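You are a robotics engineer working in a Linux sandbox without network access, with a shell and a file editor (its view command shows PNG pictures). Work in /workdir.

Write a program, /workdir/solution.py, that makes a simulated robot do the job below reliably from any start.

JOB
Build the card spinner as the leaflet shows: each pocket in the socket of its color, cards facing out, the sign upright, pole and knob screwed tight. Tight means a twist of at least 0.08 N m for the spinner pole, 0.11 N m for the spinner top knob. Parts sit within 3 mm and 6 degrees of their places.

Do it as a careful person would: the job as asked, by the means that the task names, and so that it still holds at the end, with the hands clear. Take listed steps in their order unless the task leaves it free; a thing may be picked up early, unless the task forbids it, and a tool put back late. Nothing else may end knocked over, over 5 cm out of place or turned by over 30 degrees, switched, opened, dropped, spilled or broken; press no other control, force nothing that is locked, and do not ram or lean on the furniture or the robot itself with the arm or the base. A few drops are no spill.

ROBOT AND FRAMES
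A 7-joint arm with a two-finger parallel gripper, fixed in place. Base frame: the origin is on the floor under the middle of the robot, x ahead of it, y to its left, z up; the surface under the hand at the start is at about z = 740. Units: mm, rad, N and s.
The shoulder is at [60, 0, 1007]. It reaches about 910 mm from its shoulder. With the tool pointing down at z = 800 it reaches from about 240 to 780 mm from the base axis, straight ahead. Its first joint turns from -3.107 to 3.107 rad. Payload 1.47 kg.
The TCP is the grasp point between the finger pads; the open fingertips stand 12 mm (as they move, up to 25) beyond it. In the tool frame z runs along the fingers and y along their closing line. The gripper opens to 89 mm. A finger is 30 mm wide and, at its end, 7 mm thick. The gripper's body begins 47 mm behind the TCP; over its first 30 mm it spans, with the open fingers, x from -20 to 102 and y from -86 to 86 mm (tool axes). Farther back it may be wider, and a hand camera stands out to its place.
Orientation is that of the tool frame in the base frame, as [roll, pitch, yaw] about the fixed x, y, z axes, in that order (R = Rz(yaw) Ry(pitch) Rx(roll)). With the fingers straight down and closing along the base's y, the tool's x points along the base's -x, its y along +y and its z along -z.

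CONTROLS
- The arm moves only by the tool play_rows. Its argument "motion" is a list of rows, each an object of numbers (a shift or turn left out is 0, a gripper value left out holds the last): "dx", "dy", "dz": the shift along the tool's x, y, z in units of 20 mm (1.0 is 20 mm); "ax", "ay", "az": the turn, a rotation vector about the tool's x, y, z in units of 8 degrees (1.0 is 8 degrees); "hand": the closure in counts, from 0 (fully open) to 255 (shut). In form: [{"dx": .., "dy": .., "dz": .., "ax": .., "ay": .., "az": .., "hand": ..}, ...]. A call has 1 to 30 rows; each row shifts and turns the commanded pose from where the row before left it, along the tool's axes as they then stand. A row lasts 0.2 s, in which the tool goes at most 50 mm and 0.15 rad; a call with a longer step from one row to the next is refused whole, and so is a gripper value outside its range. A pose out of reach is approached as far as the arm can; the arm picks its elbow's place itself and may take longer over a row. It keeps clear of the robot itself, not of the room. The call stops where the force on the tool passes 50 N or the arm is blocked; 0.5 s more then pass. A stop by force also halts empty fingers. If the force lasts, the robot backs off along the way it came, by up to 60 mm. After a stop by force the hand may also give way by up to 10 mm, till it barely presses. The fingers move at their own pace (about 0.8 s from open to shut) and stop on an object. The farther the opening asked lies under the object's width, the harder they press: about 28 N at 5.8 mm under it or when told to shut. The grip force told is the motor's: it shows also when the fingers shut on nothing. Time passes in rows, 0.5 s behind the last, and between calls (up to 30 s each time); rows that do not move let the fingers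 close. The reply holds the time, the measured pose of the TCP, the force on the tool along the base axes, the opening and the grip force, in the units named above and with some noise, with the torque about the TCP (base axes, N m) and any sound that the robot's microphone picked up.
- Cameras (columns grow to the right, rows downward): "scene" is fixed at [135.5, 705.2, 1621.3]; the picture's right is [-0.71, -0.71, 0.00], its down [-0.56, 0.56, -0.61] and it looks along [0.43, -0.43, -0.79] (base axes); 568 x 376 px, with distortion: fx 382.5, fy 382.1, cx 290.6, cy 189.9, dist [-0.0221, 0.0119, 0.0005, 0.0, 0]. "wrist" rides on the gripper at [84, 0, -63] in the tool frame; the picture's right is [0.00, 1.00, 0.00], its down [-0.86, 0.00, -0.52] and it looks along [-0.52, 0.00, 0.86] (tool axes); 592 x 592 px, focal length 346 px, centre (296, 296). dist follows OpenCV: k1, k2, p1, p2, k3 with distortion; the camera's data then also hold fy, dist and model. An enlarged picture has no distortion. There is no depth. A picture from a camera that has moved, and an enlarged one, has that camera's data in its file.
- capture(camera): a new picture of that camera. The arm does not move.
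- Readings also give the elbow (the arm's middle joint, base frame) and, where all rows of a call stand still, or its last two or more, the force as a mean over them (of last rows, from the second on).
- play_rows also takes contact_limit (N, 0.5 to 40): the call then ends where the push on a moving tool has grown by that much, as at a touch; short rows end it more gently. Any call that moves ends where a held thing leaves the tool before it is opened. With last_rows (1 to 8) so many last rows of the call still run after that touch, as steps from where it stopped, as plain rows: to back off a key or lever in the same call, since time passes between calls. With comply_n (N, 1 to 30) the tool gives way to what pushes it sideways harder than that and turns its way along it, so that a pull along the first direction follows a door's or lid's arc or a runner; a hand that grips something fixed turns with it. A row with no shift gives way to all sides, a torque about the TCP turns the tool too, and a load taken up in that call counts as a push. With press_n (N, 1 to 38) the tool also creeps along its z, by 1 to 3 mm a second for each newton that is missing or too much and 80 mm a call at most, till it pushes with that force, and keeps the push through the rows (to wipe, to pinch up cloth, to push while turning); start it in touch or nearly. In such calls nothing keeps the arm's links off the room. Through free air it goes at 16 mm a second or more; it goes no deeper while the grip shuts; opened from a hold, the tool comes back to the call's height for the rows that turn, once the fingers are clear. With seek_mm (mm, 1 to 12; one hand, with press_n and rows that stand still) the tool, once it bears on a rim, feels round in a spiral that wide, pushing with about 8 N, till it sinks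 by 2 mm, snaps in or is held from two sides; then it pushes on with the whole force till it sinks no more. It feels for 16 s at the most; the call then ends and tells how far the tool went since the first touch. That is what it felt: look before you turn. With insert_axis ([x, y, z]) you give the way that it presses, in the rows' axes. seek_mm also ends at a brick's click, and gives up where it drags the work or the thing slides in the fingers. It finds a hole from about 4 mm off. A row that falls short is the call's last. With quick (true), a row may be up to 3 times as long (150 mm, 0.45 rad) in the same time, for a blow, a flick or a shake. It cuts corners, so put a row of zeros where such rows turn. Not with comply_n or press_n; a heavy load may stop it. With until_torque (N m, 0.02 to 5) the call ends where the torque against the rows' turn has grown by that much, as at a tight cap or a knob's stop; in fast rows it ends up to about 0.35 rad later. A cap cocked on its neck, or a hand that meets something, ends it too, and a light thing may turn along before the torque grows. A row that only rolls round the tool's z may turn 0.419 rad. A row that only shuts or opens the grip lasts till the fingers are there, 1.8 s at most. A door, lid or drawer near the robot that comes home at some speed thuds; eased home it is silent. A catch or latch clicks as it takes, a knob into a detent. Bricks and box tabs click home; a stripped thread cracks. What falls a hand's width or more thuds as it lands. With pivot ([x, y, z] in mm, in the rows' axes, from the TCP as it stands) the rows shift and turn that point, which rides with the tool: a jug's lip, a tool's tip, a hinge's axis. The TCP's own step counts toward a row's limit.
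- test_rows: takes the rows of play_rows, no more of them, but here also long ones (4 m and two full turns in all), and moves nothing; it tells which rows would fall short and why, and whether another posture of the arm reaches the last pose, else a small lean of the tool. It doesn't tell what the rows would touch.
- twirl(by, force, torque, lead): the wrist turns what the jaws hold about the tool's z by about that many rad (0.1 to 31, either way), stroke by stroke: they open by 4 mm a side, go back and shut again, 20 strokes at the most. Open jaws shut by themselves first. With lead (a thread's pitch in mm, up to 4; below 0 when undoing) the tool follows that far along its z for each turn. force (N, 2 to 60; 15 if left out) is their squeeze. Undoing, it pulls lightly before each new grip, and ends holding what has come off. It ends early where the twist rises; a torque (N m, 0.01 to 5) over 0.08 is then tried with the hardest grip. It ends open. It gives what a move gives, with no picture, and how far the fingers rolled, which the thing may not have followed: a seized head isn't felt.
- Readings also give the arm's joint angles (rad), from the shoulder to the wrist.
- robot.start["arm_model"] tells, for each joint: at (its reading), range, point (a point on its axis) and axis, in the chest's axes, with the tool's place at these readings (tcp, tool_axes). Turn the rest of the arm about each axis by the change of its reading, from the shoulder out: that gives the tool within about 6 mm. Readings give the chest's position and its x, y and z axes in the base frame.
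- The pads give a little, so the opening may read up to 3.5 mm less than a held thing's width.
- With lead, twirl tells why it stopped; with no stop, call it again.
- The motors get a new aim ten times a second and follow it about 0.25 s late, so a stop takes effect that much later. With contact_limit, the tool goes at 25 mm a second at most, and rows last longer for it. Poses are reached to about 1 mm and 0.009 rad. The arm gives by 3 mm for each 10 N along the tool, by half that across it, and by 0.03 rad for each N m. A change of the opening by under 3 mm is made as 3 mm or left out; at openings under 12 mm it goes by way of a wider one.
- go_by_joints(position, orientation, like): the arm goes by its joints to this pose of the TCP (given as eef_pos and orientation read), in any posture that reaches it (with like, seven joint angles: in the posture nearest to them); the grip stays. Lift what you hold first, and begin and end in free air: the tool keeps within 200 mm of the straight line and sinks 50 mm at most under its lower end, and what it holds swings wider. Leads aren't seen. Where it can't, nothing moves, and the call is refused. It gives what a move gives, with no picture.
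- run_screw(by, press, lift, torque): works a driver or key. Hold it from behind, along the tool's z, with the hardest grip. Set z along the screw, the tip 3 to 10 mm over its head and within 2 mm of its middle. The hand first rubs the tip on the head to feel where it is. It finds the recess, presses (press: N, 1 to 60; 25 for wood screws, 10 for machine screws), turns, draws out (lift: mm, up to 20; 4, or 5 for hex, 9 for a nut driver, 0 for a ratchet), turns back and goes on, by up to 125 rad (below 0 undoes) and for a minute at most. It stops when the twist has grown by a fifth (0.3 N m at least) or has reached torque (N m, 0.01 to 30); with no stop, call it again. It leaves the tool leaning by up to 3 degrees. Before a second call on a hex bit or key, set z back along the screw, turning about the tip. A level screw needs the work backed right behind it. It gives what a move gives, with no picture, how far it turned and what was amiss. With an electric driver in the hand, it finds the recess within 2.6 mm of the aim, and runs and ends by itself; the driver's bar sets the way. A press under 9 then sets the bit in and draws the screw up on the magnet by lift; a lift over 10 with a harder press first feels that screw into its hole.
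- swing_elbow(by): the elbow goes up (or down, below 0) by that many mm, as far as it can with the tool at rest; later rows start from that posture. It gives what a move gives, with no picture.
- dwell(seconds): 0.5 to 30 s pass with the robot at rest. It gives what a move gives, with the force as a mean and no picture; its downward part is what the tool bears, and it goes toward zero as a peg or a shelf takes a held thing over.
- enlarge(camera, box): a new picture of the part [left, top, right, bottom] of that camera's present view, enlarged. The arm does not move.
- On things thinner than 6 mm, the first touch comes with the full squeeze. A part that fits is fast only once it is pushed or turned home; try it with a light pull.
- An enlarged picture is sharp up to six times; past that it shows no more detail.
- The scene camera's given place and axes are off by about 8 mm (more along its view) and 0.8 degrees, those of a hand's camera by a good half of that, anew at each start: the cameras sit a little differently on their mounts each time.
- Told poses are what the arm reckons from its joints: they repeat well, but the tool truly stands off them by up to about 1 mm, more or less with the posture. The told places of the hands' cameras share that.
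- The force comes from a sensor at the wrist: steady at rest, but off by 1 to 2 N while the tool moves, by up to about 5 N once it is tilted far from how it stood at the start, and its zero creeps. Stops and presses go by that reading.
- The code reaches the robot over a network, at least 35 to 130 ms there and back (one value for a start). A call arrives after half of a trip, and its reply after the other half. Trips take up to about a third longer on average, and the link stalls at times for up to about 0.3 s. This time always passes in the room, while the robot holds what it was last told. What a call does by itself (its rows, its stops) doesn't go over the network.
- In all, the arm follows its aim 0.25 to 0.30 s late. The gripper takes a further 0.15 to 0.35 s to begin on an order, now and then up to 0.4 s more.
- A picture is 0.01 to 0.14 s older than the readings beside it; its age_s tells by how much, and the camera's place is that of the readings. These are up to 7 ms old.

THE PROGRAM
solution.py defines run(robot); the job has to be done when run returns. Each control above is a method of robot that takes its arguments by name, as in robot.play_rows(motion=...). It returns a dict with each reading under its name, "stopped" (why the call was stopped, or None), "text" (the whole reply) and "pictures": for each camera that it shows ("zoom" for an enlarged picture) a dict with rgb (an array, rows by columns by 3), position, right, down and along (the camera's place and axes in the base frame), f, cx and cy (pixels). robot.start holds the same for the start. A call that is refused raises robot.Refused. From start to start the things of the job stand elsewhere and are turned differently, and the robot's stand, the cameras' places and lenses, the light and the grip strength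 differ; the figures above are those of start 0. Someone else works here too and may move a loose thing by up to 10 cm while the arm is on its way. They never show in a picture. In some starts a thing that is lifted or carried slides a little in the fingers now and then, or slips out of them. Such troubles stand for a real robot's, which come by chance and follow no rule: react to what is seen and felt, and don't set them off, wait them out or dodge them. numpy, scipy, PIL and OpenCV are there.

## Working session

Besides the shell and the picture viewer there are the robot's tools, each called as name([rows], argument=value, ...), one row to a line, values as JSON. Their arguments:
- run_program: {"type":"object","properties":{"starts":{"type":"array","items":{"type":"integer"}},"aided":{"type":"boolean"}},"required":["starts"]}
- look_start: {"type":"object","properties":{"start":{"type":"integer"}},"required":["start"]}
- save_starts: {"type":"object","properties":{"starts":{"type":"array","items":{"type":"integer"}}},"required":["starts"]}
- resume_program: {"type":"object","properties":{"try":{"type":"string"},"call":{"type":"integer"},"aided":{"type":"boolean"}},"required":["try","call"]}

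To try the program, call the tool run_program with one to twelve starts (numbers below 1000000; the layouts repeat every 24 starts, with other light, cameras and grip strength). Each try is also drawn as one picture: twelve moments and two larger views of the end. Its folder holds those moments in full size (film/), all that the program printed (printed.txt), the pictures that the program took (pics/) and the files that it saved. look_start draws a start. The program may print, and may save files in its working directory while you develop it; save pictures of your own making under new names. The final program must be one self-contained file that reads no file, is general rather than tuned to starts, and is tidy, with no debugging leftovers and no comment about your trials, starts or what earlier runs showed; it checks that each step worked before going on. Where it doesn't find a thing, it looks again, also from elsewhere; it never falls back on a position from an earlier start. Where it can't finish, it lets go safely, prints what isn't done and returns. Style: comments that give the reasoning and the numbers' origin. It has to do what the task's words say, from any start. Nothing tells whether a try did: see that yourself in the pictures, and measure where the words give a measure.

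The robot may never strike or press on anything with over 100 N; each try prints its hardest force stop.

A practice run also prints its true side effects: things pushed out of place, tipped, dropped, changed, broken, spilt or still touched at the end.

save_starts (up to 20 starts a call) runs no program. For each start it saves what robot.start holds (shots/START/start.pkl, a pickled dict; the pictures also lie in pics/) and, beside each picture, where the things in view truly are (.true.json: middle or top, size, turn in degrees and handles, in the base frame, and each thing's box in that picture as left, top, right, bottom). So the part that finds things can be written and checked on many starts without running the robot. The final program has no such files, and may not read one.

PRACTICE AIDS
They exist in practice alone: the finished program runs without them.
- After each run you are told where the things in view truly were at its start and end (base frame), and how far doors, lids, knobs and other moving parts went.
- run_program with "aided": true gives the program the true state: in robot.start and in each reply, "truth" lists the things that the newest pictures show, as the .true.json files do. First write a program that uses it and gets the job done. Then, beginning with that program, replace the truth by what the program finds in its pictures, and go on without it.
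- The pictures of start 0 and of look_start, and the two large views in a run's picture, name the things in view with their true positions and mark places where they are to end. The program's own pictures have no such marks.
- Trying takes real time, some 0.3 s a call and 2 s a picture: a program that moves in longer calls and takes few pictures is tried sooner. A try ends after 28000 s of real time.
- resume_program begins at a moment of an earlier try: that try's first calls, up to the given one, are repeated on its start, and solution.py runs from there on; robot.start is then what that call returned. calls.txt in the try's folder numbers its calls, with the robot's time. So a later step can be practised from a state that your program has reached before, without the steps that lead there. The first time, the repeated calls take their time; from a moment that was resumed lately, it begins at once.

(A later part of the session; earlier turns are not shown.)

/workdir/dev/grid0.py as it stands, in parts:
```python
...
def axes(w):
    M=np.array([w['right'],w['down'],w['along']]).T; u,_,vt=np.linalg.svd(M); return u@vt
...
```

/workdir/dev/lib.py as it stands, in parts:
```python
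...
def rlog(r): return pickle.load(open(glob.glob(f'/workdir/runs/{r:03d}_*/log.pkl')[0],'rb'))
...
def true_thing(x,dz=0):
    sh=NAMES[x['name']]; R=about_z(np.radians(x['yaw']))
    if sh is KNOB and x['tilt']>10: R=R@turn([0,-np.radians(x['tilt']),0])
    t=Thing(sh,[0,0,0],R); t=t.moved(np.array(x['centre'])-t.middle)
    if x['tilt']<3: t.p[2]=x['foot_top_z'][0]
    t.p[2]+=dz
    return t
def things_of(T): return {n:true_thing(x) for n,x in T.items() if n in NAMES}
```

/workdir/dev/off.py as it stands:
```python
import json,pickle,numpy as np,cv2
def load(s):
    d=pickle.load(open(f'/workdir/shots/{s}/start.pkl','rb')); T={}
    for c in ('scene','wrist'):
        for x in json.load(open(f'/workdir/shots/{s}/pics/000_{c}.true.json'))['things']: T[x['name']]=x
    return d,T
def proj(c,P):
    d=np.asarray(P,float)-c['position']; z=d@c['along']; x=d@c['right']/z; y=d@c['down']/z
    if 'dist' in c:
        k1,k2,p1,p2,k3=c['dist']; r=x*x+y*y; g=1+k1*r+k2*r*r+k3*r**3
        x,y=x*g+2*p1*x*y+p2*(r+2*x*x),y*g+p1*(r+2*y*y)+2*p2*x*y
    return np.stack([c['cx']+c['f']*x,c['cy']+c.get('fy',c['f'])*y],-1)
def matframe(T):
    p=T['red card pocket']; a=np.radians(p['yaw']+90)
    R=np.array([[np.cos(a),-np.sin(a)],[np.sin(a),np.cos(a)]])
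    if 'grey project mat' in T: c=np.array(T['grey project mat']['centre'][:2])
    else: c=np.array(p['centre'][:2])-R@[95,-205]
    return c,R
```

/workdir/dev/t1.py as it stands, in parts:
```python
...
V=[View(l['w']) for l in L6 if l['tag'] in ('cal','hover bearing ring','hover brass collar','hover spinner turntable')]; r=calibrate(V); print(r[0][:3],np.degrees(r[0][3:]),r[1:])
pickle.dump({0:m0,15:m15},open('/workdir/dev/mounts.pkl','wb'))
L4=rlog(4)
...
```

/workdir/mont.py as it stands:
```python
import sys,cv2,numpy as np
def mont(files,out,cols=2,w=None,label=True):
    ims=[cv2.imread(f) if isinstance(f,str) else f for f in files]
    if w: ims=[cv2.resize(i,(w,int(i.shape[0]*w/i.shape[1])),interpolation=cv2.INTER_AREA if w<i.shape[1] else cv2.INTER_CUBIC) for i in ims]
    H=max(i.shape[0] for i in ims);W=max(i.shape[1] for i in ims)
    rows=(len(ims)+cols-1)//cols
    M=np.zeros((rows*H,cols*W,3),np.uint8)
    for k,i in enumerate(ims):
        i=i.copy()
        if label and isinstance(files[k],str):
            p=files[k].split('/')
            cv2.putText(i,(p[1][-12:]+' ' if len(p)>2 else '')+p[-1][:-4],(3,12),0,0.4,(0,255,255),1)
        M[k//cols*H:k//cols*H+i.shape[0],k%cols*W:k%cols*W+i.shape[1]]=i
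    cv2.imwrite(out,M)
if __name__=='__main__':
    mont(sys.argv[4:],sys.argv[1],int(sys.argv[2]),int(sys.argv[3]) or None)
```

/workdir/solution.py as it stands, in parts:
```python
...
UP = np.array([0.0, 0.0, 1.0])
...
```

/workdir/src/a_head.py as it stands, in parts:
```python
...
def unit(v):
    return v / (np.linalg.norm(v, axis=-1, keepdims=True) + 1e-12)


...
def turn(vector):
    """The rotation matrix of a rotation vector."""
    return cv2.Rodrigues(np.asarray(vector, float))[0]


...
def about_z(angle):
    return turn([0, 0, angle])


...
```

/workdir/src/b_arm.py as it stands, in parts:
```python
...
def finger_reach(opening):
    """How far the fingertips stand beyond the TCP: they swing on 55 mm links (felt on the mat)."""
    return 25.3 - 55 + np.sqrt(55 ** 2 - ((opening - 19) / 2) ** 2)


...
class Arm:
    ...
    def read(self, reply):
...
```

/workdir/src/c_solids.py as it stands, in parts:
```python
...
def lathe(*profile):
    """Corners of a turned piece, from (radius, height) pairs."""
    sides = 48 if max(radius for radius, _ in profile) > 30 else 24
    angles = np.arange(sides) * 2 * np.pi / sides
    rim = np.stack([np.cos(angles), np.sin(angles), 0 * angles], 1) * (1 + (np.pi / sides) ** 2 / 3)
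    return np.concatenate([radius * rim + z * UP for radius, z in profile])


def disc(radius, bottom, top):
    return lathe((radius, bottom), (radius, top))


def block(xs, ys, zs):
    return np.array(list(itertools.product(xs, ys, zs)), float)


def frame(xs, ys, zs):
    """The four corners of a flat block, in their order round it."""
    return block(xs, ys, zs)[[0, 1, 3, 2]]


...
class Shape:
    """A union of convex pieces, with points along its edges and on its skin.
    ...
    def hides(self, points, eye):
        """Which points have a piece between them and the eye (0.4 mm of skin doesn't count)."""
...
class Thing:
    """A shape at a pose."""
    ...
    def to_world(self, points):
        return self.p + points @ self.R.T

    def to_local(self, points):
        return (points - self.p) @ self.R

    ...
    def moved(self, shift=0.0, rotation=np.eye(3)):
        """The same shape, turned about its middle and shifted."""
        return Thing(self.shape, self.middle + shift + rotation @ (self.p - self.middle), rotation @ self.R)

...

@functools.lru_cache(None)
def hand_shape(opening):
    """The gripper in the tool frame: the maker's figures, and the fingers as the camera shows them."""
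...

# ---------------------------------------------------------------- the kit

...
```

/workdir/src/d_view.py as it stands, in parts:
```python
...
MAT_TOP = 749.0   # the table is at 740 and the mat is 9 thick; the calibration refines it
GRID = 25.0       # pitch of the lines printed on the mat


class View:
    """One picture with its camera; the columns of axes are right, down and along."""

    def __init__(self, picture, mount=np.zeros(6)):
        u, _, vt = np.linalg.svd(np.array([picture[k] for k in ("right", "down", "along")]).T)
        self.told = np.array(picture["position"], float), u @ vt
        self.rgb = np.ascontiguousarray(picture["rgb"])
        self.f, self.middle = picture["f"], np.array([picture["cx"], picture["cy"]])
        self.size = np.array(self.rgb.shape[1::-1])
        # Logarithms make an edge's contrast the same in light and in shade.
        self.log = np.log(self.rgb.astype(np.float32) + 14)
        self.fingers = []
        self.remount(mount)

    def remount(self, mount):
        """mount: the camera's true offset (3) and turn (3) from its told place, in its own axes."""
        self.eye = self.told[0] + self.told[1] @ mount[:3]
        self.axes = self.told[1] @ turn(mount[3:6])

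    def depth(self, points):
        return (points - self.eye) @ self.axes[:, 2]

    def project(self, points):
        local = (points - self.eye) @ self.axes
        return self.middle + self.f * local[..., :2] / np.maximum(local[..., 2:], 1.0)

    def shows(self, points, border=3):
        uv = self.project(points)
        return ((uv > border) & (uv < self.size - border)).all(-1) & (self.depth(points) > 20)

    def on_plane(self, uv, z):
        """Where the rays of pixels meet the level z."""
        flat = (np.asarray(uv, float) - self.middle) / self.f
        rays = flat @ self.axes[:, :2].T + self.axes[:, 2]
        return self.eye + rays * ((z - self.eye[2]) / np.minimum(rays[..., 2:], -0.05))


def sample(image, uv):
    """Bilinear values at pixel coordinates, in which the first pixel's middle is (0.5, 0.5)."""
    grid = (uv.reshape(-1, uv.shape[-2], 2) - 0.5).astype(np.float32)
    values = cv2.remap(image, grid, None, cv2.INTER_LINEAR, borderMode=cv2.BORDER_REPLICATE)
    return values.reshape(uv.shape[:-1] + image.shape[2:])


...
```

```bash
cd /workdir && python3 - <<'E'
p='src/d_view.py'; s=open(p).read()
s=s.replace('''    def __init__(self, picture, mount=np.zeros(6)):''','''    def __init__(self, picture, hand, mount=np.zeros(6)):''')
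s=s.replace('''        self.fingers = []
        self.remount(mount)
''','''        self.hand, self.grey, self.paints = hand, np.zeros(3), {}
        self.remount(mount)
''')
s=s.replace('''    def on_plane(self, uv, z):''','''    def sees(self, points, things=()):
        """Which points are in the picture and hidden neither by the hand nor by the things."""
        seen = self.shows(points)
        for thing in (*self.hand, *things):
            if seen.any():
                seen[seen] = ~thing.shape.hides(thing.to_local(points[seen]), thing.to_local(self.eye))
        return seen

    @functools.cached_property
    def slopes(self):
        """The colour gradient's energy in double-angle form (2), and its whole plus that of a faint edge."""
        rgb = cv2.GaussianBlur(self.rgb.astype(np.float32), (0, 0), 0.8)
        x, y = (cv2.Sobel(rgb, -1, *order, scale=1 / 8) for order in ((1, 0), (0, 1)))
        xx, yy, xy = (x * x).mean(2), (y * y).mean(2), (x * y).mean(2)
        faint = FAINT_EDGE * (cv2.GaussianBlur(rgb.mean(2), (0, 0), 3) + 14)
        return np.dstack([xx - yy, 2 * xy, xx + yy + faint ** 2])

    def on_plane(self, uv, z):''')
s=s.replace('''GRID = 25.0       # pitch of the lines printed on the mat
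''','''GRID = 25.0       # pitch of the lines printed on the mat
FAINT_EDGE = 0.025  # change of brightness per pixel: above grain and soft shadows, below a part's outline
''')
open(p,'w').write(s)
p='src/c_solids.py'; s=open(p).read()
a=s.index("@functools.lru_cache(None)\ndef hand_shape"); b=s.index("# ---------------------------------------------------------------- the kit")
s=s[:a]+'''# The gripper in the tool frame: the maker's figures, and the fingers as the camera shows them.
PALM = Shape([(block((-22, 22), (-40, 40), (-77, -47)), None)], step=10.0)
WRIST = Shape([(block((-38, 38), (-48, 48), (-150, -77)), None), (disc(50, -300, -150), None),
               (np.r_[block((62, 108), (-22, 22), (-95, -42)), block([38], (-12, 12), (-140, -100))], None)],
              step=12.0)


@functools.lru_cache(None)
def fingers_shape(opening):
    tip, y, pieces = finger_reach(opening), opening / 2, []
    for side in (-1, 1):
        pieces += [block((-15, 15), (side * y, side * (y + 7)), (tip, tip - 19)),
                   block((-15, 15), (side * y, side * (y + 13)), (tip - 19, tip - 62)),
                   np.r_[block((-17, 17), (side * (y + 5), side * (y + 22)), [tip - 48]),
                         block((-17, 17), (side * 10, side * (y + 42)), (-60, -80))]]
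    return Shape([(corners, None) for corners in pieces], step=6.0)


def hand_at(p, R, opening):
    """Fingers, palm and wrist; the last holds the camera and so hides nothing from it."""
    return [Thing(shape, p, R) for shape in (fingers_shape(round(opening)), PALM, WRIST)]


'''+s[b:]
open(p,'w').write(s)
E
cat > src/e_fit.py <<'E'


# ---------------------------------------------------------------- fitting shapes to pictures

def outline(thing, view, others):
    """The thing's edges that the view shows: points, their normals in the picture, and weights."""
    shape = thing.shape
    rays = thing.to_local(view.eye) - shape.edge
    left, right = (shape.left * rays).sum(1) > 0, (shape.right * rays).sum(1) > 0
    index = np.flatnonzero((left != right) | (left & shape.drawn))
    index = index[view.sees(thing.to_world(shape.edge[index]), [thing, *others])]
    points = thing.to_world(shape.edge[index])
    along = view.project(points + shape.edge_along[index] @ thing.R.T) - view.project(points)
    # An edge between two faces of one piece shows by shading alone, so it counts less.
    weights = np.linalg.norm(along, axis=1) * shape.edge_length[index] * np.where((left != right)[index], 1, 0.5)
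    return points, unit(along[:, ::-1] * [1, -1]), weights


def across(slopes, normals):
    """The gradient's energy along the normals less that square to them."""
    return (slopes[..., 0] * (normals[..., 0] ** 2 - normals[..., 1] ** 2)
            + slopes[..., 1] * 2 * normals[..., 0] * normals[..., 1])


def nearest_edges(view, points, normals, spread):
    """For each point, the offset (px) and the strength (0 to 1) of the best edge within its reach."""
    offsets = np.arange(-np.ceil(2 * spread) - 1, np.ceil(2 * spread) + 1.5)
    slopes = sample(view.slopes, view.project(points)[:, None] + offsets[:, None] * normals[:, None])
    energy = np.maximum(across(slopes, normals[:, None]), 0)
    before, here, after = (np.sqrt(energy[:, k:len(offsets) - 2 + k]) for k in range(3))
    peak = offsets[1:-1] + np.clip(0.5 * (after - before) / np.maximum(2 * here - before - after, 1e-6), -1, 1)
    strength = (energy / slopes[..., 2])[:, 1:-1] * ((here >= before) & (here > after))
    best = np.arange(len(points)), (strength * np.sqrt(here) * np.exp(-0.5 * (peak / spread) ** 2)).argmax(1)
    return peak[best], strength[best]


def fit(thing, views, others, slack, axes=np.eye(3), spreads=(3, 2.5, 2, 1.5, 1.2, 1, 1)):
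    """Moves the thing till its edges lie on those of the views.

    slack: how far it may be off, as three shifts (mm) and three turns (rad) along the columns of axes.
    """
    start, state = thing, np.zeros(6)
    for k, spread in enumerate(spreads):
        if k % 3 == 0:
            outlines = [outline(thing, view, others) for view in views]
            outlines = [(thing.to_local(points), *rest) for points, *rest in outlines]
        matrix, vector = np.eye(6), -state
        for view, (points, normals, weights) in zip(views, outlines):
            if len(points) < 5:
                continue
            points = thing.to_world(points)
            offsets, strengths = nearest_edges(view, points, normals, spread)
            slope = np.stack([((view.project(points + 0.1 * axis) - view.project(points)) * normals).sum(1) * 10
                              for axis in axes.T], 1)
            rows = np.c_[slope, np.cross((points - thing.middle) @ axes, slope)] * slack
            # Errors of neighbouring points are alike: about 10 px of edge make one reading.
            weights = weights / 10 * strengths / (1 + (offsets / spread) ** 2) ** 2
            matrix += (rows.T * weights) @ rows
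            vector += (rows.T * weights) @ offsets
        state = state + np.linalg.solve(matrix, vector)
        thing = start.moved(axes @ (state * slack)[:3], turn(axes @ (state * slack)[3:]))
    return thing


def edge_support(thing, views, others):
    """(share of the thing's outline that the views bear out, that outline's length in px)."""
    found, length = 0.0, 1e-6
    for view in views:
        points, normals, weights = outline(thing, view, others)
        if len(points):
            tolerance = np.hypot(1.0, 0.6 * view.f / view.depth(thing.middle))
            offsets, strengths = nearest_edges(view, points, normals, tolerance)
            found += weights @ (np.minimum(2 * strengths, 1) * np.exp(-0.5 * (offsets / tolerance) ** 4))
            length += weights.sum()
    return found / length, length
E
cat >> dev/lib.py <<'E'
MOUNTS=pickle.load(open('/workdir/dev/mounts.pkl','rb'))
def draw(view,things,others=(),s=1,im=None,hand=False,col=(0,255,0)):
    if im is None: im=cv2.resize(view.rgb[...,::-1],None,fx=s,fy=s,interpolation=cv2.INTER_CUBIC)
    for t in things:
        P,n,w=outline(t,view,[o for o in list(things)+list(others) if o is not t])
        for u in view.project(P)*s: cv2.circle(im,(int(u[0]),int(u[1])),0 if s<2 else 1,col,-1)
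    if hand:
        h=view.hand; view.hand=[]
        for t in h:
            P,n,w=outline(t,view,[o for o in h if o is not t])
            for u in view.project(P)*s: cv2.circle(im,(int(u[0]),int(u[1])),1,(0,255,255),-1)
        view.hand=h
    return im
def crop(view,t,others=(),size=300,things=None,margin=1.25):
    c=view.project(t.middle); r=view.f*t.shape.radius/view.depth(t.middle)*margin; s=size/(2*r)
    A=np.array([[s,0,size/2-c[0]*s+s/2-.5],[0,s,size/2-c[1]*s+s/2-.5]])
    im=cv2.warpAffine(view.rgb[...,::-1].copy(),A,(size,size),flags=cv2.INTER_CUBIC)
    for k,x in enumerate(things or [t]):
        P,n,w=outline(x,view,others)
        for u in (view.project(P)-c)*s+size/2: cv2.circle(im,(int(u[0]),int(u[1])),0 if size<400 else 1,[(0,255,0),(255,0,255),(0,255,255)][k%3],-1)
    return im
def put(im,txt,y=12): cv2.putText(im,txt,(2,y),0,.42,(0,0,0),3); cv2.putText(im,txt,(2,y),0,.42,(255,255,255),1); return im
def eview(e,mount,k='w'): return View(e[k],hand_at(e['p'],e['R'],e.get('o',89))[:2],mount)
E
cat > dev/t6.py <<'E'
from lib import *
d,T=load(0); TT=things_of(T); m=MOUNTS[0]; m=m[0] if isinstance(m,tuple) else m
L=rlog(4); ims=[]
for n in dict.fromkeys(e['tag'] for e in L):
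    vs=[eview(e,m,'z') for e in L if e['tag']==n]
    t0=TT[n]; t=fit(t0,vs,[],np.array([3,3,.3,.003,.003,.1]),spreads=(10,8,6,4,3,2,1.5,1.5,1,1))
    print(n,t.p-t0.p,edge_support(t,vs,[]))
    ims+=[crop(v,t,size=420,margin=1.1) for v in vs[:3:2]]
mont(ims,'/workdir/tmp/m.png',5)
E
python3 dev/t6.py
```

```text
sign drum [-0.35  0.04 -0.72] (np.float64(0.9614043703740914), np.float64(4350.350653636845))
bearing ring [-0.37  0.68 -0.26] (np.float64(0.9179221609748585), np.float64(3323.9320239676363))
spinner foot [-0.88  0.99  0.27] (np.float64(0.8286807796237037), np.float64(5837.580135373276))
brass collar [-0.71  1.03 -0.7 ] (np.float64(0.9689027550912701), np.float64(3112.066831374182))
sign plate [-0.96  0.6  -0.92] (np.float64(0.9581937436329354), np.float64(4510.954013952235))
spinner turntable [-1.45  0.17 -0.23] (np.float64(0.7405999204417285), np.float64(10317.678297467624))
yellow card pocket [-0.39  0.42 -0.4 ] (np.float64(0.8565324882219213), np.float64(8529.461880844676))
spinner pole [-0.2   0.34  0.18] (np.float64(0.852782190532138), np.float64(1882.7459382257211))
spinner top knob [ 1.11 -0.05 -0.13] (np.float64(0.6664206658615979), np.float64(2384.7320703113032))
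```

View /workdir/tmp/m.png

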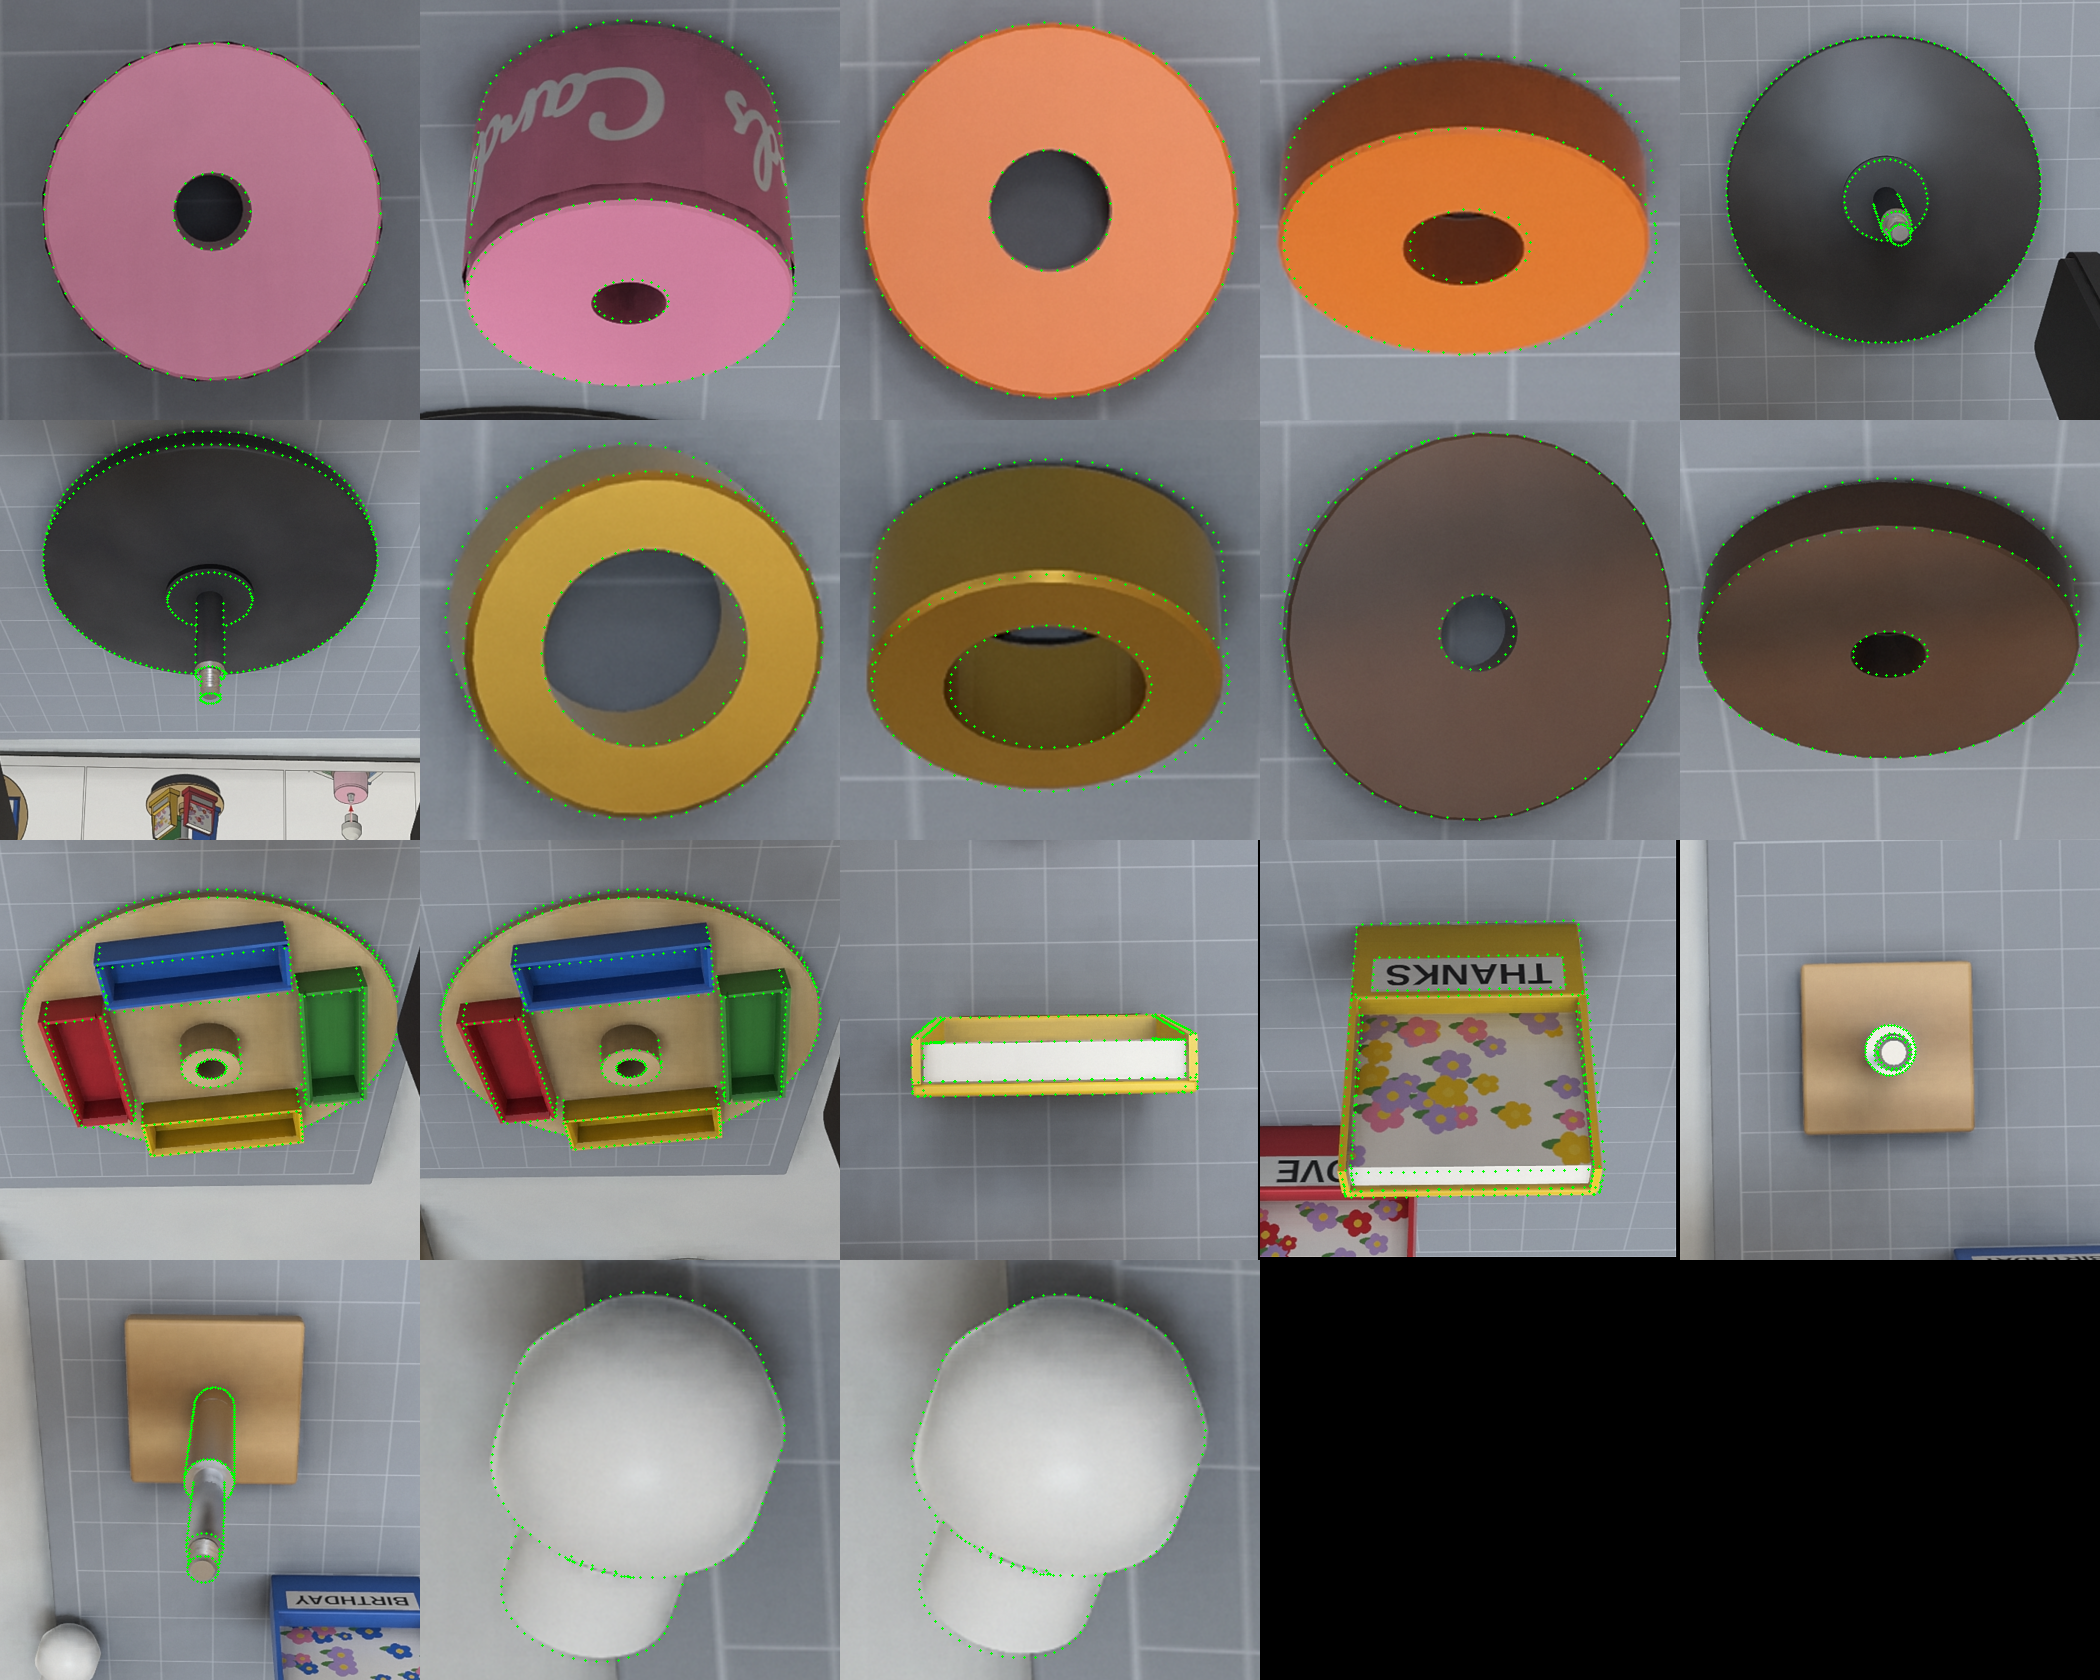

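```bash
cd /workdir && cat > dev/t7.py <<'E'
from lib import *
d,T=load(0); TT=things_of(T); m0=MOUNTS[0]; m0=m0[0] if isinstance(m0,tuple) else m0
m15=MOUNTS[15]; m15=m15[0] if isinstance(m15,tuple) else m15
L4=rlog(4); L6=rlog(6); L8=rlog(8); T15=things_of(load(15)[1])
def sharp(t,v):
    P,n,w=outline(t,v,[]); o,s=nearest_edges(v,P,n,2.0); px=v.f/v.depth(t.middle)
    return w@(s*np.exp(-.5*(o/px/.35)**2))/w.sum()
def tune(make,x0,cases,steps=(1,.5,.25)):
    x=dict(x0); sl=np.array([2,2,.4,.002,.002,.03])
    def refit():
        sh=make(**x); return [fit(Thing(sh,t.p,t.R),[v],[],sl,spreads=(6,4,3,2,1.5,1.5)) for t,v in cases]
    for st in steps:
        ts=refit()
        sc=lambda y:np.mean([sharp(Thing(sh,t.p,t.R),v) for sh in [make(**y)] for t,(_,v) in zip(ts,cases)])
        best=sc(x)
        for k in x:
            for dlt in (st,-st,2*st,-2*st):
                y=dict(x); y[k]+=dlt; s=sc(y)
                if s>best+1e-4: best,x=s,y
        print(st,round(best,3),x,[ (a.p-b.p).round(1).tolist() for a,(b,_) in zip(ts,cases)][:6])
def foot(r=75,h=8,rb=19,h1=15,h2=18,hs=57,ht=68):
    return Shape([(lathe((r,0),(r,h),(rb,h1)),"black"),(disc(rb,h1-1,h2),"black"),(disc(6,17,hs),"black"),(disc(4,56,ht),None)],step=4.)
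c=[(TT['spinner foot'],eview(e,m0,'z')) for e in L4 if e['tag']=='spinner foot']+[(T15['spinner foot'],eview(e,m15,k)) for e in L6 if e['tag']=='foot' for k in 'z']
tune(foot,dict(r=75,h=8,rb=19,h1=15,h2=18,hs=57,ht=68),c)
def tt(r=84,h=4.5,rh=13,hh=19,a=39.8,b=65.2,w=37,hs=17):
    pieces=[(disc(r,0,h),"wood"),(disc(rh,4,hh),"wood")]
    for colour,angle in SOCKET_HEADINGS.items(): pieces.append((block((a,b),(-w,w),(h,hs))@about_z(angle).T,colour))
    return Shape(pieces,[(lathe((6.5,hh)),UP,None)],step=4.)
c=[(TT['spinner turntable'],eview(e,m0,'z')) for e in L4 if e['tag']=='spinner turntable'][:1]+[(T15['spinner turntable'],eview(e,m15,k)) for e in L6 if e['tag']=='hover spinner turntable' for k in 'wz']
tune(tt,dict(r=84,h=4.5,rh=13,hh=19,a=39.8,b=65.2,w=37,hs=17),c)
def pk(w=34,f=-10,b=10,hf=30,h=84,hc=84,cf=-2.7,cb=6.5,cw=31.3,sf=-4,lw=28,l0=14.3,l1=27.5):
    pieces=[(block((-w,w),(f,b),(0,hf)),'c'),(block((-w,w),(cb,b),(29,h)),'c'),(block((-cw,cw),(cf,cb),(29,hc)),"card")]
    for xs in ((-w,-cw),(cw,w)): pieces.append((np.r_[block(xs,(f,b),[hf-1]),block(xs,(sf,b),[h])],'c'))
    return Shape(pieces,[(frame((-lw,lw),[f],(l0,l1)),[0,-1,0],"card")])
c=[(TT['yellow card pocket'],eview(e,m0,'z')) for e in L4 if e['tag']=='yellow card pocket']+[(T15[e['tag'][6:]],eview(e,m15,'z')) for e in L8 if e['tag'].startswith('hover') and 'pocket' in e['tag']]
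tune(pk,dict(w=34,f=-10,b=10,hf=30,h=84,hc=84,cf=-2.7,cb=6.5,cw=31.3,sf=-4,lw=28,l0=14.3,l1=27.5),c)
def hol(w=35,h=12): return Shape([(block((-w,w),(-w,w),(0,h)),"wood")])
c=[(TT['pole peg holder'],eview(e,m0,'z')) for e in L4 if e['tag']=='spinner pole']+[(T15['pole peg holder'],eview(e,m15,'w')) for e in L8 if e['tag'] in('hover blue card pocket','held sign drum','hover sign drum')]
tune(hol,dict(w=35,h=12),c)
E
time python3 dev/t7.py
```

```text
Traceback (most recent call last):
  File "/workdir/dev/t7.py", line 24, in <module>
    tune(foot,dict(r=75,h=8,rb=19,h1=15,h2=18,hs=57,ht=68),c)
    ~~~~^^^^^^^^^^^^^^^^^^^^^^^^^^^^^^^^^^^^^^^^^^^^^^^^^^^^^
  File "/workdir/dev/t7.py", line 18, in tune
    y=dict(x); y[k]+=dlt; s=sc(y)
                            ~~^^^
  File "/workdir/dev/t7.py", line 14, in <lambda>
    sc=lambda y:np.mean([sharp(Thing(sh,t.p,t.R),v) for sh in [make(**y)] for t,(_,v) in zip(ts,cases)])
                                                               ~~~~^^^^^
  File "/workdir/dev/t7.py", line 22, in foot
    return Shape([(lathe((r,0),(r,h),(rb,h1)),"black"),(disc(rb,h1-1,h2),"black"),(disc(6,17,hs),"black"),(disc(4,56,ht),None)],step=4.)
  File "/workdir/src/c_solids.py", line 47, in __init__
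    hull = ConvexHull(corners)
  File "scipy/spatial/_qhull.pyx", line 2492, in scipy.spatial._qhull.ConvexHull.__init__
  File "scipy/spatial/_qhull.pyx", line 356, in scipy.spatial._qhull._Qhull.__init__
scipy.spatial._qhull.QhullError: QH6154 Qhull precision error: Initial simplex is flat (facet 1 is coplanar with the interior point)

While executing:  | qhull i Qt
Options selected for Qhull 2020.2.r 2020/08/31:
  run-id 468063531  incidence  Qtriangulate  _pre-merge  _zero-centrum
  _max-width 40  Error-roundoff 2.8e-14  _one-merge 2e-13  _near-inside 9.8e-13
  Visible-distance 5.6e-14  U-max-coplanar 5.6e-14  Width-outside 1.1e-13
  _wide-facet 3.3e-13  _maxoutside 2.2e-13

The input to qhull appears to be less than 3 dimensional, or a
computation has overflowed.

Qhull could not construct a clearly convex simplex from points:
- p6(v4): 1.2e-15    20    17
- p18(v3): -3.7e-15   -20    17
- p0(v2):    20     0    17
- p12(v1):   -20 2.5e-15    17

The center point is coplanar with a facet, or a vertex is coplanar
with a neighboring facet.  The maximum round off error for
computing distances is 2.8e-14.  The center point, facets and distances
to the center point are as follows:

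center point -8.882e-16 6.158e-16       17

facet p18 p0 p12 distance=    0
facet p6 p0 p12 distance=    0
facet p6 p18 p12 distance=    0
facet p6 p18 p0 distance=    0

These points either have a maximum or minimum x-coordinate, or
they maximize the determinant for k coordinates.  Trial points
are first selected from points that maximize a coordinate.

The min and max coordinates for each dimension are:
  0:    -20.11     20.11  difference= 40.23
  1:    -20.11     20.11  difference= 40.23
  2:        17        17  difference=    0

If the input should be full dimensional, you have several options that
may determine an initial simplex:
  - use 'QJ'  to joggle the input and make it full dimensional
  - use 'QbB' to scale the points to the unit cube
  - use 'QR0' to randomly rotate the input for different maximum points
  - use 'Qs'  to search all points for the initial simplex
  - use 'En'  to specify a maximum roundoff error less than 2.8e-14.
  - trace execution with 'T3' to see the determinant for each point.

If the input is lower dimensional:
  - use 'QJ' to joggle the input and make it full dimensional
  - use 'Qbk:0Bk:0' to delete coordinate k from the input.  You should
    pick the coordinate with the least range.  The hull will have the
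    correct topology.
  - determine the flat containing the points, rotate the points
    into a coordinate plane, and delete the other coordinates.
  - add one or more points to make the input full dimensional.


real	0m0.924s
user	0m1.403s
sys	0m0.213s
```

```bash
cd /workdir && sed -i 's/disc(rb,h1-1,h2)/disc(rb,min(h1,h2)-1,h2)/' dev/t7.py && time python3 dev/t7.py 2>&1 | tail -14 | cut -c1-330
```

```text
1 0.822 {'r': 75, 'h': 8, 'rb': 20, 'h1': 18, 'h2': 17, 'hs': 57, 'ht': 68} [[-1.0, 1.0, -0.1], [-1.0, 1.1, -0.6], [-0.3, 0.9, 0.1], [-1.8, -0.3, 0.3], [-0.8, -0.2, -0.6]]
0.5 0.825 {'r': 75, 'h': 8, 'rb': 20, 'h1': 18, 'h2': 17, 'hs': 57, 'ht': 67.5} [[-1.0, 1.0, -0.2], [-1.0, 1.1, -0.6], [-0.3, 0.9, 0.1], [-1.7, -0.3, 0.3], [-0.9, -0.2, -0.6]]
0.25 0.826 {'r': 75, 'h': 8, 'rb': 20, 'h1': 18, 'h2': 17, 'hs': 56.75, 'ht': 67.5} [[-1.0, 1.0, -0.2], [-1.0, 1.1, -0.6], [-0.3, 0.9, 0.1], [-1.7, -0.3, 0.2], [-0.7, -0.2, -0.3]]
1 0.491 {'r': 84, 'h': 4.5, 'rh': 13, 'hh': 19, 'a': 41.8, 'b': 67.2, 'w': 37, 'hs': 16} [[-1.8, -0.1, 0.2], [-0.7, -1.1, -0.7], [-0.3, -1.0, -0.7]]
0.5 0.603 {'r': 84, 'h': 4.0, 'rh': 12.5, 'hh': 20.0, 'a': 41.8, 'b': 67.7, 'w': 37, 'hs': 15.5} [[-1.2, -0.1, -0.1], [-0.7, -1.3, -1.3], [-0.7, -1.5, -1.7]]
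0.25 0.659 {'r': 84, 'h': 3.75, 'rh': 12.5, 'hh': 19.75, 'a': 41.8, 'b': 67.7, 'w': 37.25, 'hs': 15.5} [[-0.5, -0.0, -0.2], [-0.7, -1.4, -1.2], [-0.7, -1.6, -1.6]]
1 0.663 {'w': 34, 'f': -10, 'b': 10, 'hf': 30, 'h': 83, 'hc': 82, 'cf': -2.7, 'cb': 6.5, 'cw': 31.3, 'sf': -4, 'lw': 28, 'l0': 14.3, 'l1': 27.5} [[-0.5, 1.0, -0.1], [-0.6, 0.9, 0.1], [0.4, 0.2, -0.5], [-1.5, -0.3, 1.4], [-1.4, 0.1, 0.1], [-0.7, -0.0, -0.1]]
0.5 0.752 {'w': 34, 'f': -10, 'b': 10, 'hf': 29.5, 'h': 83, 'hc': 82, 'cf': -2.7, 'cb': 6.5, 'cw': 31.3, 'sf': -3.5, 'lw': 28, 'l0': 13.8, 'l1': 27.5} [[-0.5, 0.9, 0.3], [-0.8, 0.9, 0.6], [-0.3, 0.2, 0.3], [-1.7, -0.1, 0.6], [-1.6, 0.1, 0.6], [-1.1, -0.0, 0.7]]
0.25 0.748 {'w': 34, 'f': -10, 'b': 10, 'hf': 29.5, 'h': 83.25, 'hc': 82, 'cf': -2.7, 'cb': 6.5, 'cw': 31.3, 'sf': -3.25, 'lw': 28.25, 'l0': 13.8, 'l1': 27.25} [[-0.5, 0.1, -0.4], [-0.8, 0.9, 0.7], [-0.4, 0.2, 0.4], [-1.7, -0.1, 0.7], [-1.6, 0.1, 0.7], [-1.0, -0.0, 0.8]]
Traceback (most recent call last):
  File "/workdir/dev/t7.py", line 38, in <module>
    c=[(TT['pole peg holder'],eview(e,m0,'z')) for e in L4 if e['tag']=='spinner pole']+[(T15['pole peg holder'],eview(e,m15,'w')) for e in L8 if e['tag'] in('hover blue card pocket','held sign drum','hover sign drum')]
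                                                                                          ~~~^^^^^^^^^^^^^^^^^^^
KeyError: 'pole peg holder'
real	0m5.318s
user	0m8.062s
sys	0m0.180s
```

```bash
cd /workdir && python3 - <<'E'
s=open('dev/t7.py').read()
a=s.index("tune(foot"); b=s.index("def tt(")
s=s[:a]+s[b:]
a=s.index("tune(tt"); 
s=s[:a]+'''
tune(tt,dict(r=84,h=4,rh=13,hh=19,a=41.8,b=67.2,w=37,hs=16),c,steps=(1,1,.5,.5,.5,.25,.25))
sh=tt(); ims=[]
for t,v in c[::2]:
    ims.append(crop(v,fit(Thing(sh,t.p,t.R),[v],[],np.array([2,2,.4,.002,.002,.03]),spreads=(6,4,3,2,1.5,1.5)),size=950,margin=1.05))
mont(ims,'/workdir/tmp/m.png',2)
for n,x in L8[-1]['T'].items(): print(n,x['centre'],x['size'],x.get('yaw'),x.get('foot_top_z'))
'''
open('dev/t7b.py','w').write(s)
E
python3 dev/t7b.py | cut -c1-250
```

```text
1 0.581 {'r': 84, 'h': 4, 'rh': 12, 'hh': 21, 'a': 41.8, 'b': 67.2, 'w': 37, 'hs': 16} [[-1.1, -0.1, 0.1], [-0.6, -1.3, -1.0], [-0.6, -1.5, -1.4]]
1 0.583 {'r': 84, 'h': 4, 'rh': 12, 'hh': 21, 'a': 41.8, 'b': 67.2, 'w': 37, 'hs': 16} [[-1.2, -0.1, 0.1], [-0.6, -1.3, -1.1], [-0.6, -1.4, -1.5]]
0.5 0.596 {'r': 84, 'h': 4, 'rh': 12, 'hh': 21, 'a': 41.8, 'b': 67.7, 'w': 37, 'hs': 15.5} [[-1.2, -0.1, 0.1], [-0.6, -1.3, -1.1], [-0.6, -1.4, -1.5]]
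0.5 0.657 {'r': 84, 'h': 4, 'rh': 12, 'hh': 21, 'a': 41.8, 'b': 67.7, 'w': 37.5, 'hs': 15.5} [[-0.5, -0.0, -0.3], [-0.7, -1.4, -1.2], [-0.7, -1.6, -1.6]]
0.5 0.66 {'r': 84, 'h': 4, 'rh': 12, 'hh': 21, 'a': 41.8, 'b': 67.7, 'w': 37.5, 'hs': 15.5} [[-0.5, -0.0, -0.3], [-0.7, -1.5, -1.2], [-0.7, -1.6, -1.6]]
0.25 0.666 {'r': 84, 'h': 4, 'rh': 12.25, 'hh': 20.25, 'a': 41.8, 'b': 67.7, 'w': 37.5, 'hs': 15.5} [[-0.5, -0.0, -0.3], [-0.7, -1.5, -1.2], [-0.7, -1.6, -1.6]]
0.25 0.669 {'r': 84, 'h': 4, 'rh': 12.5, 'hh': 20.0, 'a': 41.8, 'b': 67.7, 'w': 37.5, 'hs': 15.25} [[-0.5, -0.0, -0.2], [-0.7, -1.5, -1.2], [-0.7, -1.6, -1.6]]
spinner foot [571.0, 159.0, 783.0] [150.0, 150.0, 68.0] -77.0 [749.0, 817.0]
spinner turntable [571.0, 159.0, 786.0] [168.0, 168.0, 19.0] 40.0 [777.0, 796.0]
brass collar [570.0, 160.0, 801.0] [23.0, 23.0, 10.0] 131.0 [796.0, 805.0]
red card pocket [605.0, 117.0, 824.0] [68.0, 20.0, 84.0] 40.0 [782.0, 866.0]
yellow card pocket [550.0, 2.0, 759.0] [68.0, 20.0, 84.0] -90.0 [749.0, 769.0]
green card pocket [536.0, 201.0, 824.0] [68.0, 20.0, 84.0] -140.0 [782.0, 866.0]
blue card pocket [529.0, 124.0, 824.0] [68.0, 20.0, 84.0] -50.0 [782.0, 866.0]
sign plate [571.0, 159.0, 882.0] [56.0, 56.0, 9.0] -158.0 [878.0, 887.0]
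sign drum [570.0, 159.0, 904.0] [48.0, 48.0, 34.0] 132.0 [887.0, 921.0]
spinner pole [571.0, 159.0, 869.0] [16.0, 16.0, 125.0] -49.0 [806.0, 931.0]
spinner top knob [571.0, 159.0, 939.0] [28.0, 28.0, 35.0] 125.0 [921.0, 956.0]
grey project mat [512.0, 151.0, 744.0] [800.0, 420.0, 9.0] -90.0 [740.0, 749.0]
card spinner leaflet [883.0, 147.0, 873.0] [420.0, 193.0, 265.0] -89.0 [740.0, 1005.0]
pole peg holder [399.0, -173.0, 760.0] [70.0, 70.0, 22.0] -90.0 [749.0, 770.0]
blue satin reel [920.0, 470.0, 754.0] [68.0, 68.0, 28.0] -90.0 [740.0, 768.0]
wrapped notelet pack [880.0, -261.0, 755.0] [125.0, 170.0, 30.0] -97.0 [740.0, 770.0]
```

View /workdir/tmp/m.png

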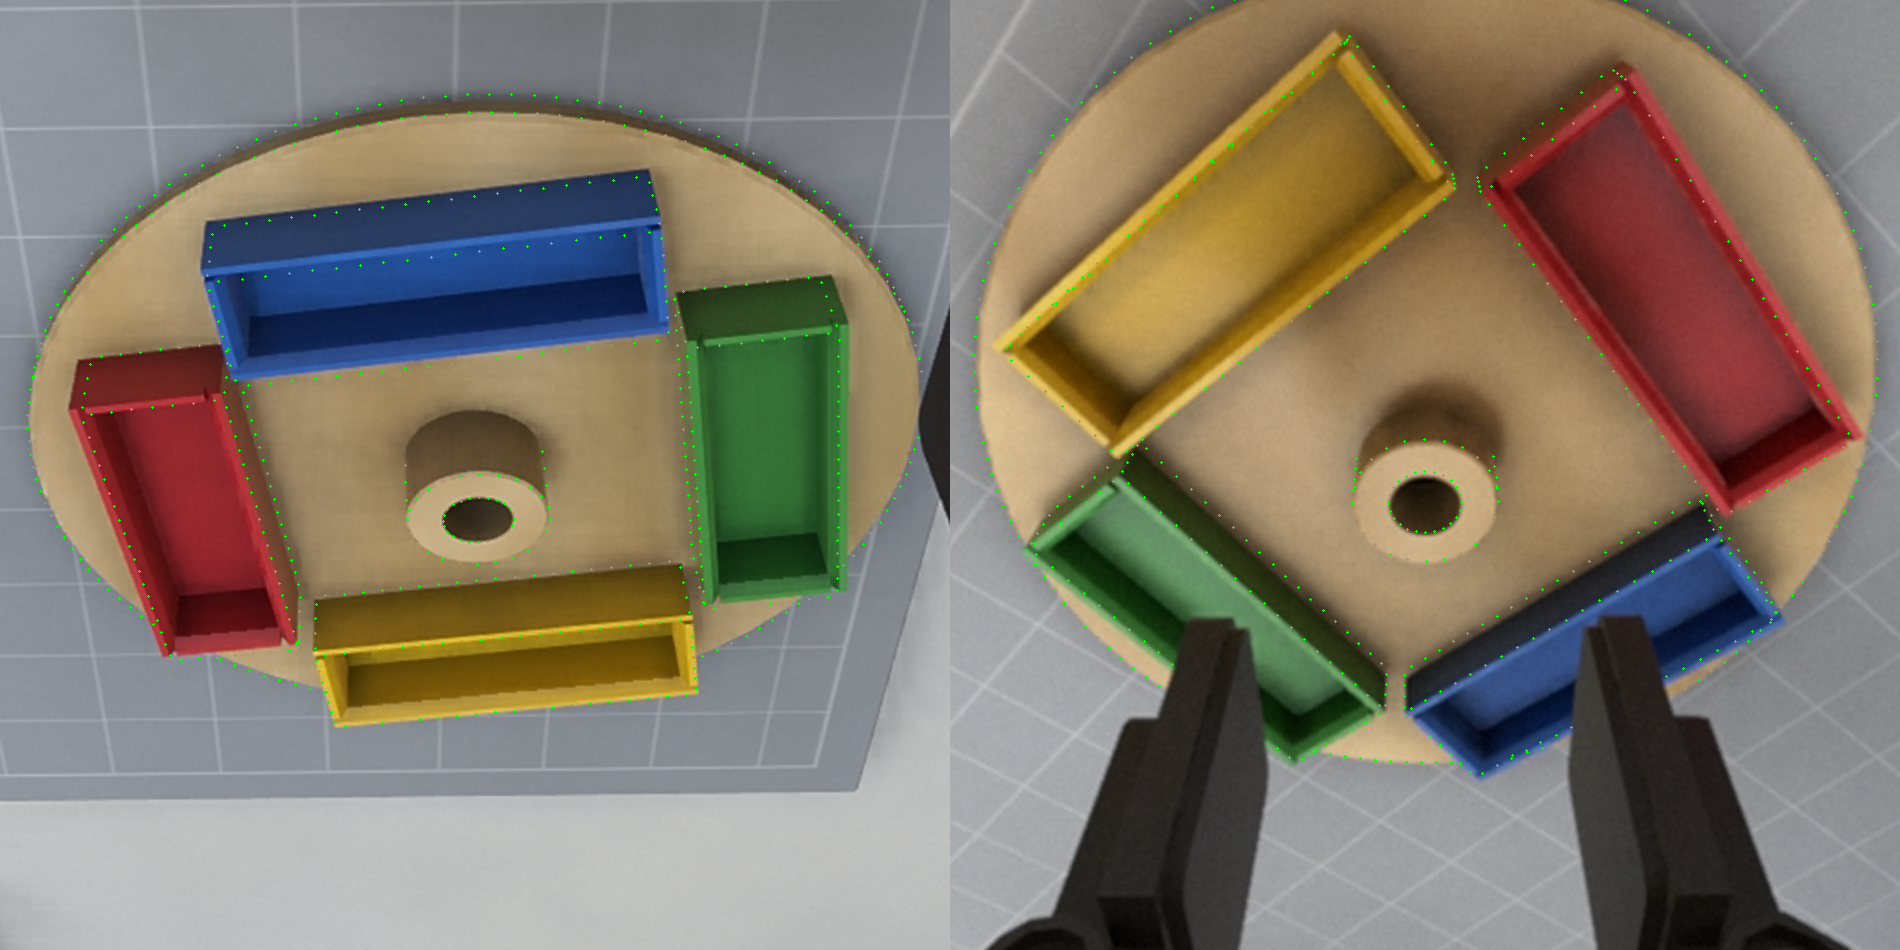

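```bash
cd /workdir && python3 - <<'E'
s=open('dev/t7.py').read()
a=s.index("def foot(")
s=s[:a].replace("sl=np.array([2,2,.4,.002,.002,.03])","sl=np.array([2,2,.02,.0005,.0005,.03])")+'''
def tt(r0=82,r=83.5,h=5,rh=13,hh=19,a=41.8,b=67.4,w=37.3,hs=16.5):
    pieces=[(lathe((r0,0),(r,h-1),(r,h)),"wood"),(disc(rh,4,hh),"wood")]
    for colour,angle in SOCKET_HEADINGS.items(): pieces.append((block((a,b),(-w,w),(h,hs))@about_z(angle).T,colour))
    return Shape(pieces,[(lathe((6.5,hh)),UP,None)],step=4.)
c=[(TT['spinner turntable'],eview(e,m0,'z')) for e in L4 if e['tag']=='spinner turntable'][:1]+[(T15['spinner turntable'],eview(e,m15,k)) for e in L6 if e['tag']=='hover spinner turntable' for k in 'w']
c+=[(true_thing(e['T']['spinner turntable']),eview(e,m15,'w')) for e in L6 if e['tag'] in('placed spinner turntable','placed brass collar','end')]
tune(tt,dict(r0=82,r=83.5,h=5,rh=13,hh=19,a=41.8,b=67.4,w=37.3,hs=16.5),c,steps=(1,.5,.5,.25,.25))
def hol(w=35,h=12): return Shape([(block((-w,w),(-w,w),(0,h)),"wood")])
H=true_thing(L8[-1]['T']['pole peg holder'])
c=[(TT['pole peg holder'],eview(e,m0,'z')) for e in L4 if e['tag']=='spinner pole']+[(H,eview(e,m15,'w')) for e in L8+L6 if e['tag'] in('hover blue card pocket','hover spinner pole','hover sign drum')]
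tune(hol,dict(w=35,h=12),c)
ims=[]
for e in L6+L8:
    if e['tag'] in ('held bearing ring','held spinner pole','held red card pocket','hover red card pocket','held sign plate','held brass collar'): ims.append(draw(eview(e,m15),[],s=1.1,hand=True))
mont(ims,'/workdir/tmp/m.png',3)
print(MOUNTS)
'''
open('dev/t7b.py','w').write(s)
E
python3 dev/t7b.py | cut -c1-300
```

```text
1 0.529 {'r0': 80, 'r': 83.5, 'h': 5, 'rh': 13, 'hh': 19, 'a': 41.8, 'b': 67.4, 'w': 37.3, 'hs': 16.5} [[-2.2, -0.2, -0.0], [-0.4, -1.0, -0.0], [-0.5, -0.5, -0.0], [-0.7, -0.3, -0.0], [-0.6, -0.7, -0.0]]
0.5 0.539 {'r0': 80, 'r': 83.5, 'h': 4.5, 'rh': 13, 'hh': 19, 'a': 41.8, 'b': 67.4, 'w': 37.3, 'hs': 16.0} [[-2.1, -0.2, -0.0], [-0.4, -1.0, -0.0], [-0.5, -0.5, -0.0], [-0.7, -0.3, -0.0], [-0.6, -0.7, -0.0]]
0.5 0.551 {'r0': 80, 'r': 83.5, 'h': 4.5, 'rh': 13, 'hh': 19, 'a': 41.8, 'b': 67.4, 'w': 37.3, 'hs': 16.0} [[-1.6, -0.2, -0.0], [-0.4, -1.1, -0.0], [-0.5, -0.6, -0.0], [-0.7, -0.4, -0.0], [-0.6, -0.8, -0.0]]
0.25 0.562 {'r0': 80, 'r': 83.5, 'h': 4.5, 'rh': 12.75, 'hh': 18.75, 'a': 41.55, 'b': 67.15, 'w': 37.3, 'hs': 15.75} [[-1.6, -0.2, -0.0], [-0.4, -1.1, -0.0], [-0.5, -0.6, -0.0], [-0.7, -0.4, -0.0], [-0.6, -0.8, -0.0]]
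0.25 0.569 {'r0': 80, 'r': 83.5, 'h': 4.5, 'rh': 12.75, 'hh': 18.75, 'a': 41.55, 'b': 67.15, 'w': 37.3, 'hs': 15.75} [[-1.5, -0.1, 0.0], [-0.2, -1.0, -0.0], [-0.5, -0.7, 0.0], [-0.7, -0.4, 0.0], [-0.5, -0.8, -0.0]]
1 0.526 {'w': 35, 'h': 11} [[-0.3, 0.4, -0.0], [0.0, 0.5, -0.0], [-0.1, 0.3, -0.0], [-1.5, -0.2, -0.0], [-1.6, -1.0, -0.0], [-1.7, -0.1, -0.0]]
0.5 0.638 {'w': 35, 'h': 10.5} [[-0.3, 0.4, -0.0], [0.1, 0.5, -0.0], [0.0, 0.2, -0.0], [-1.4, -0.2, -0.0], [-2.8, 0.3, -0.0], [-1.9, 0.1, -0.0]]
0.25 0.672 {'w': 34.75, 'h': 10.5} [[-0.3, 0.4, -0.0], [0.1, 0.5, -0.0], [0.0, 0.2, -0.0], [-1.3, -0.4, -0.0], [-3.1, 0.8, 0.0], [-1.9, 0.1, -0.0]]
{0: array([ -4.87,  -2.73, -15.99,   0.  ,   0.01,  -0.  ]), 15: array([-0.28, -3.  , -1.51,  0.  , -0.01,  0.01])}
```

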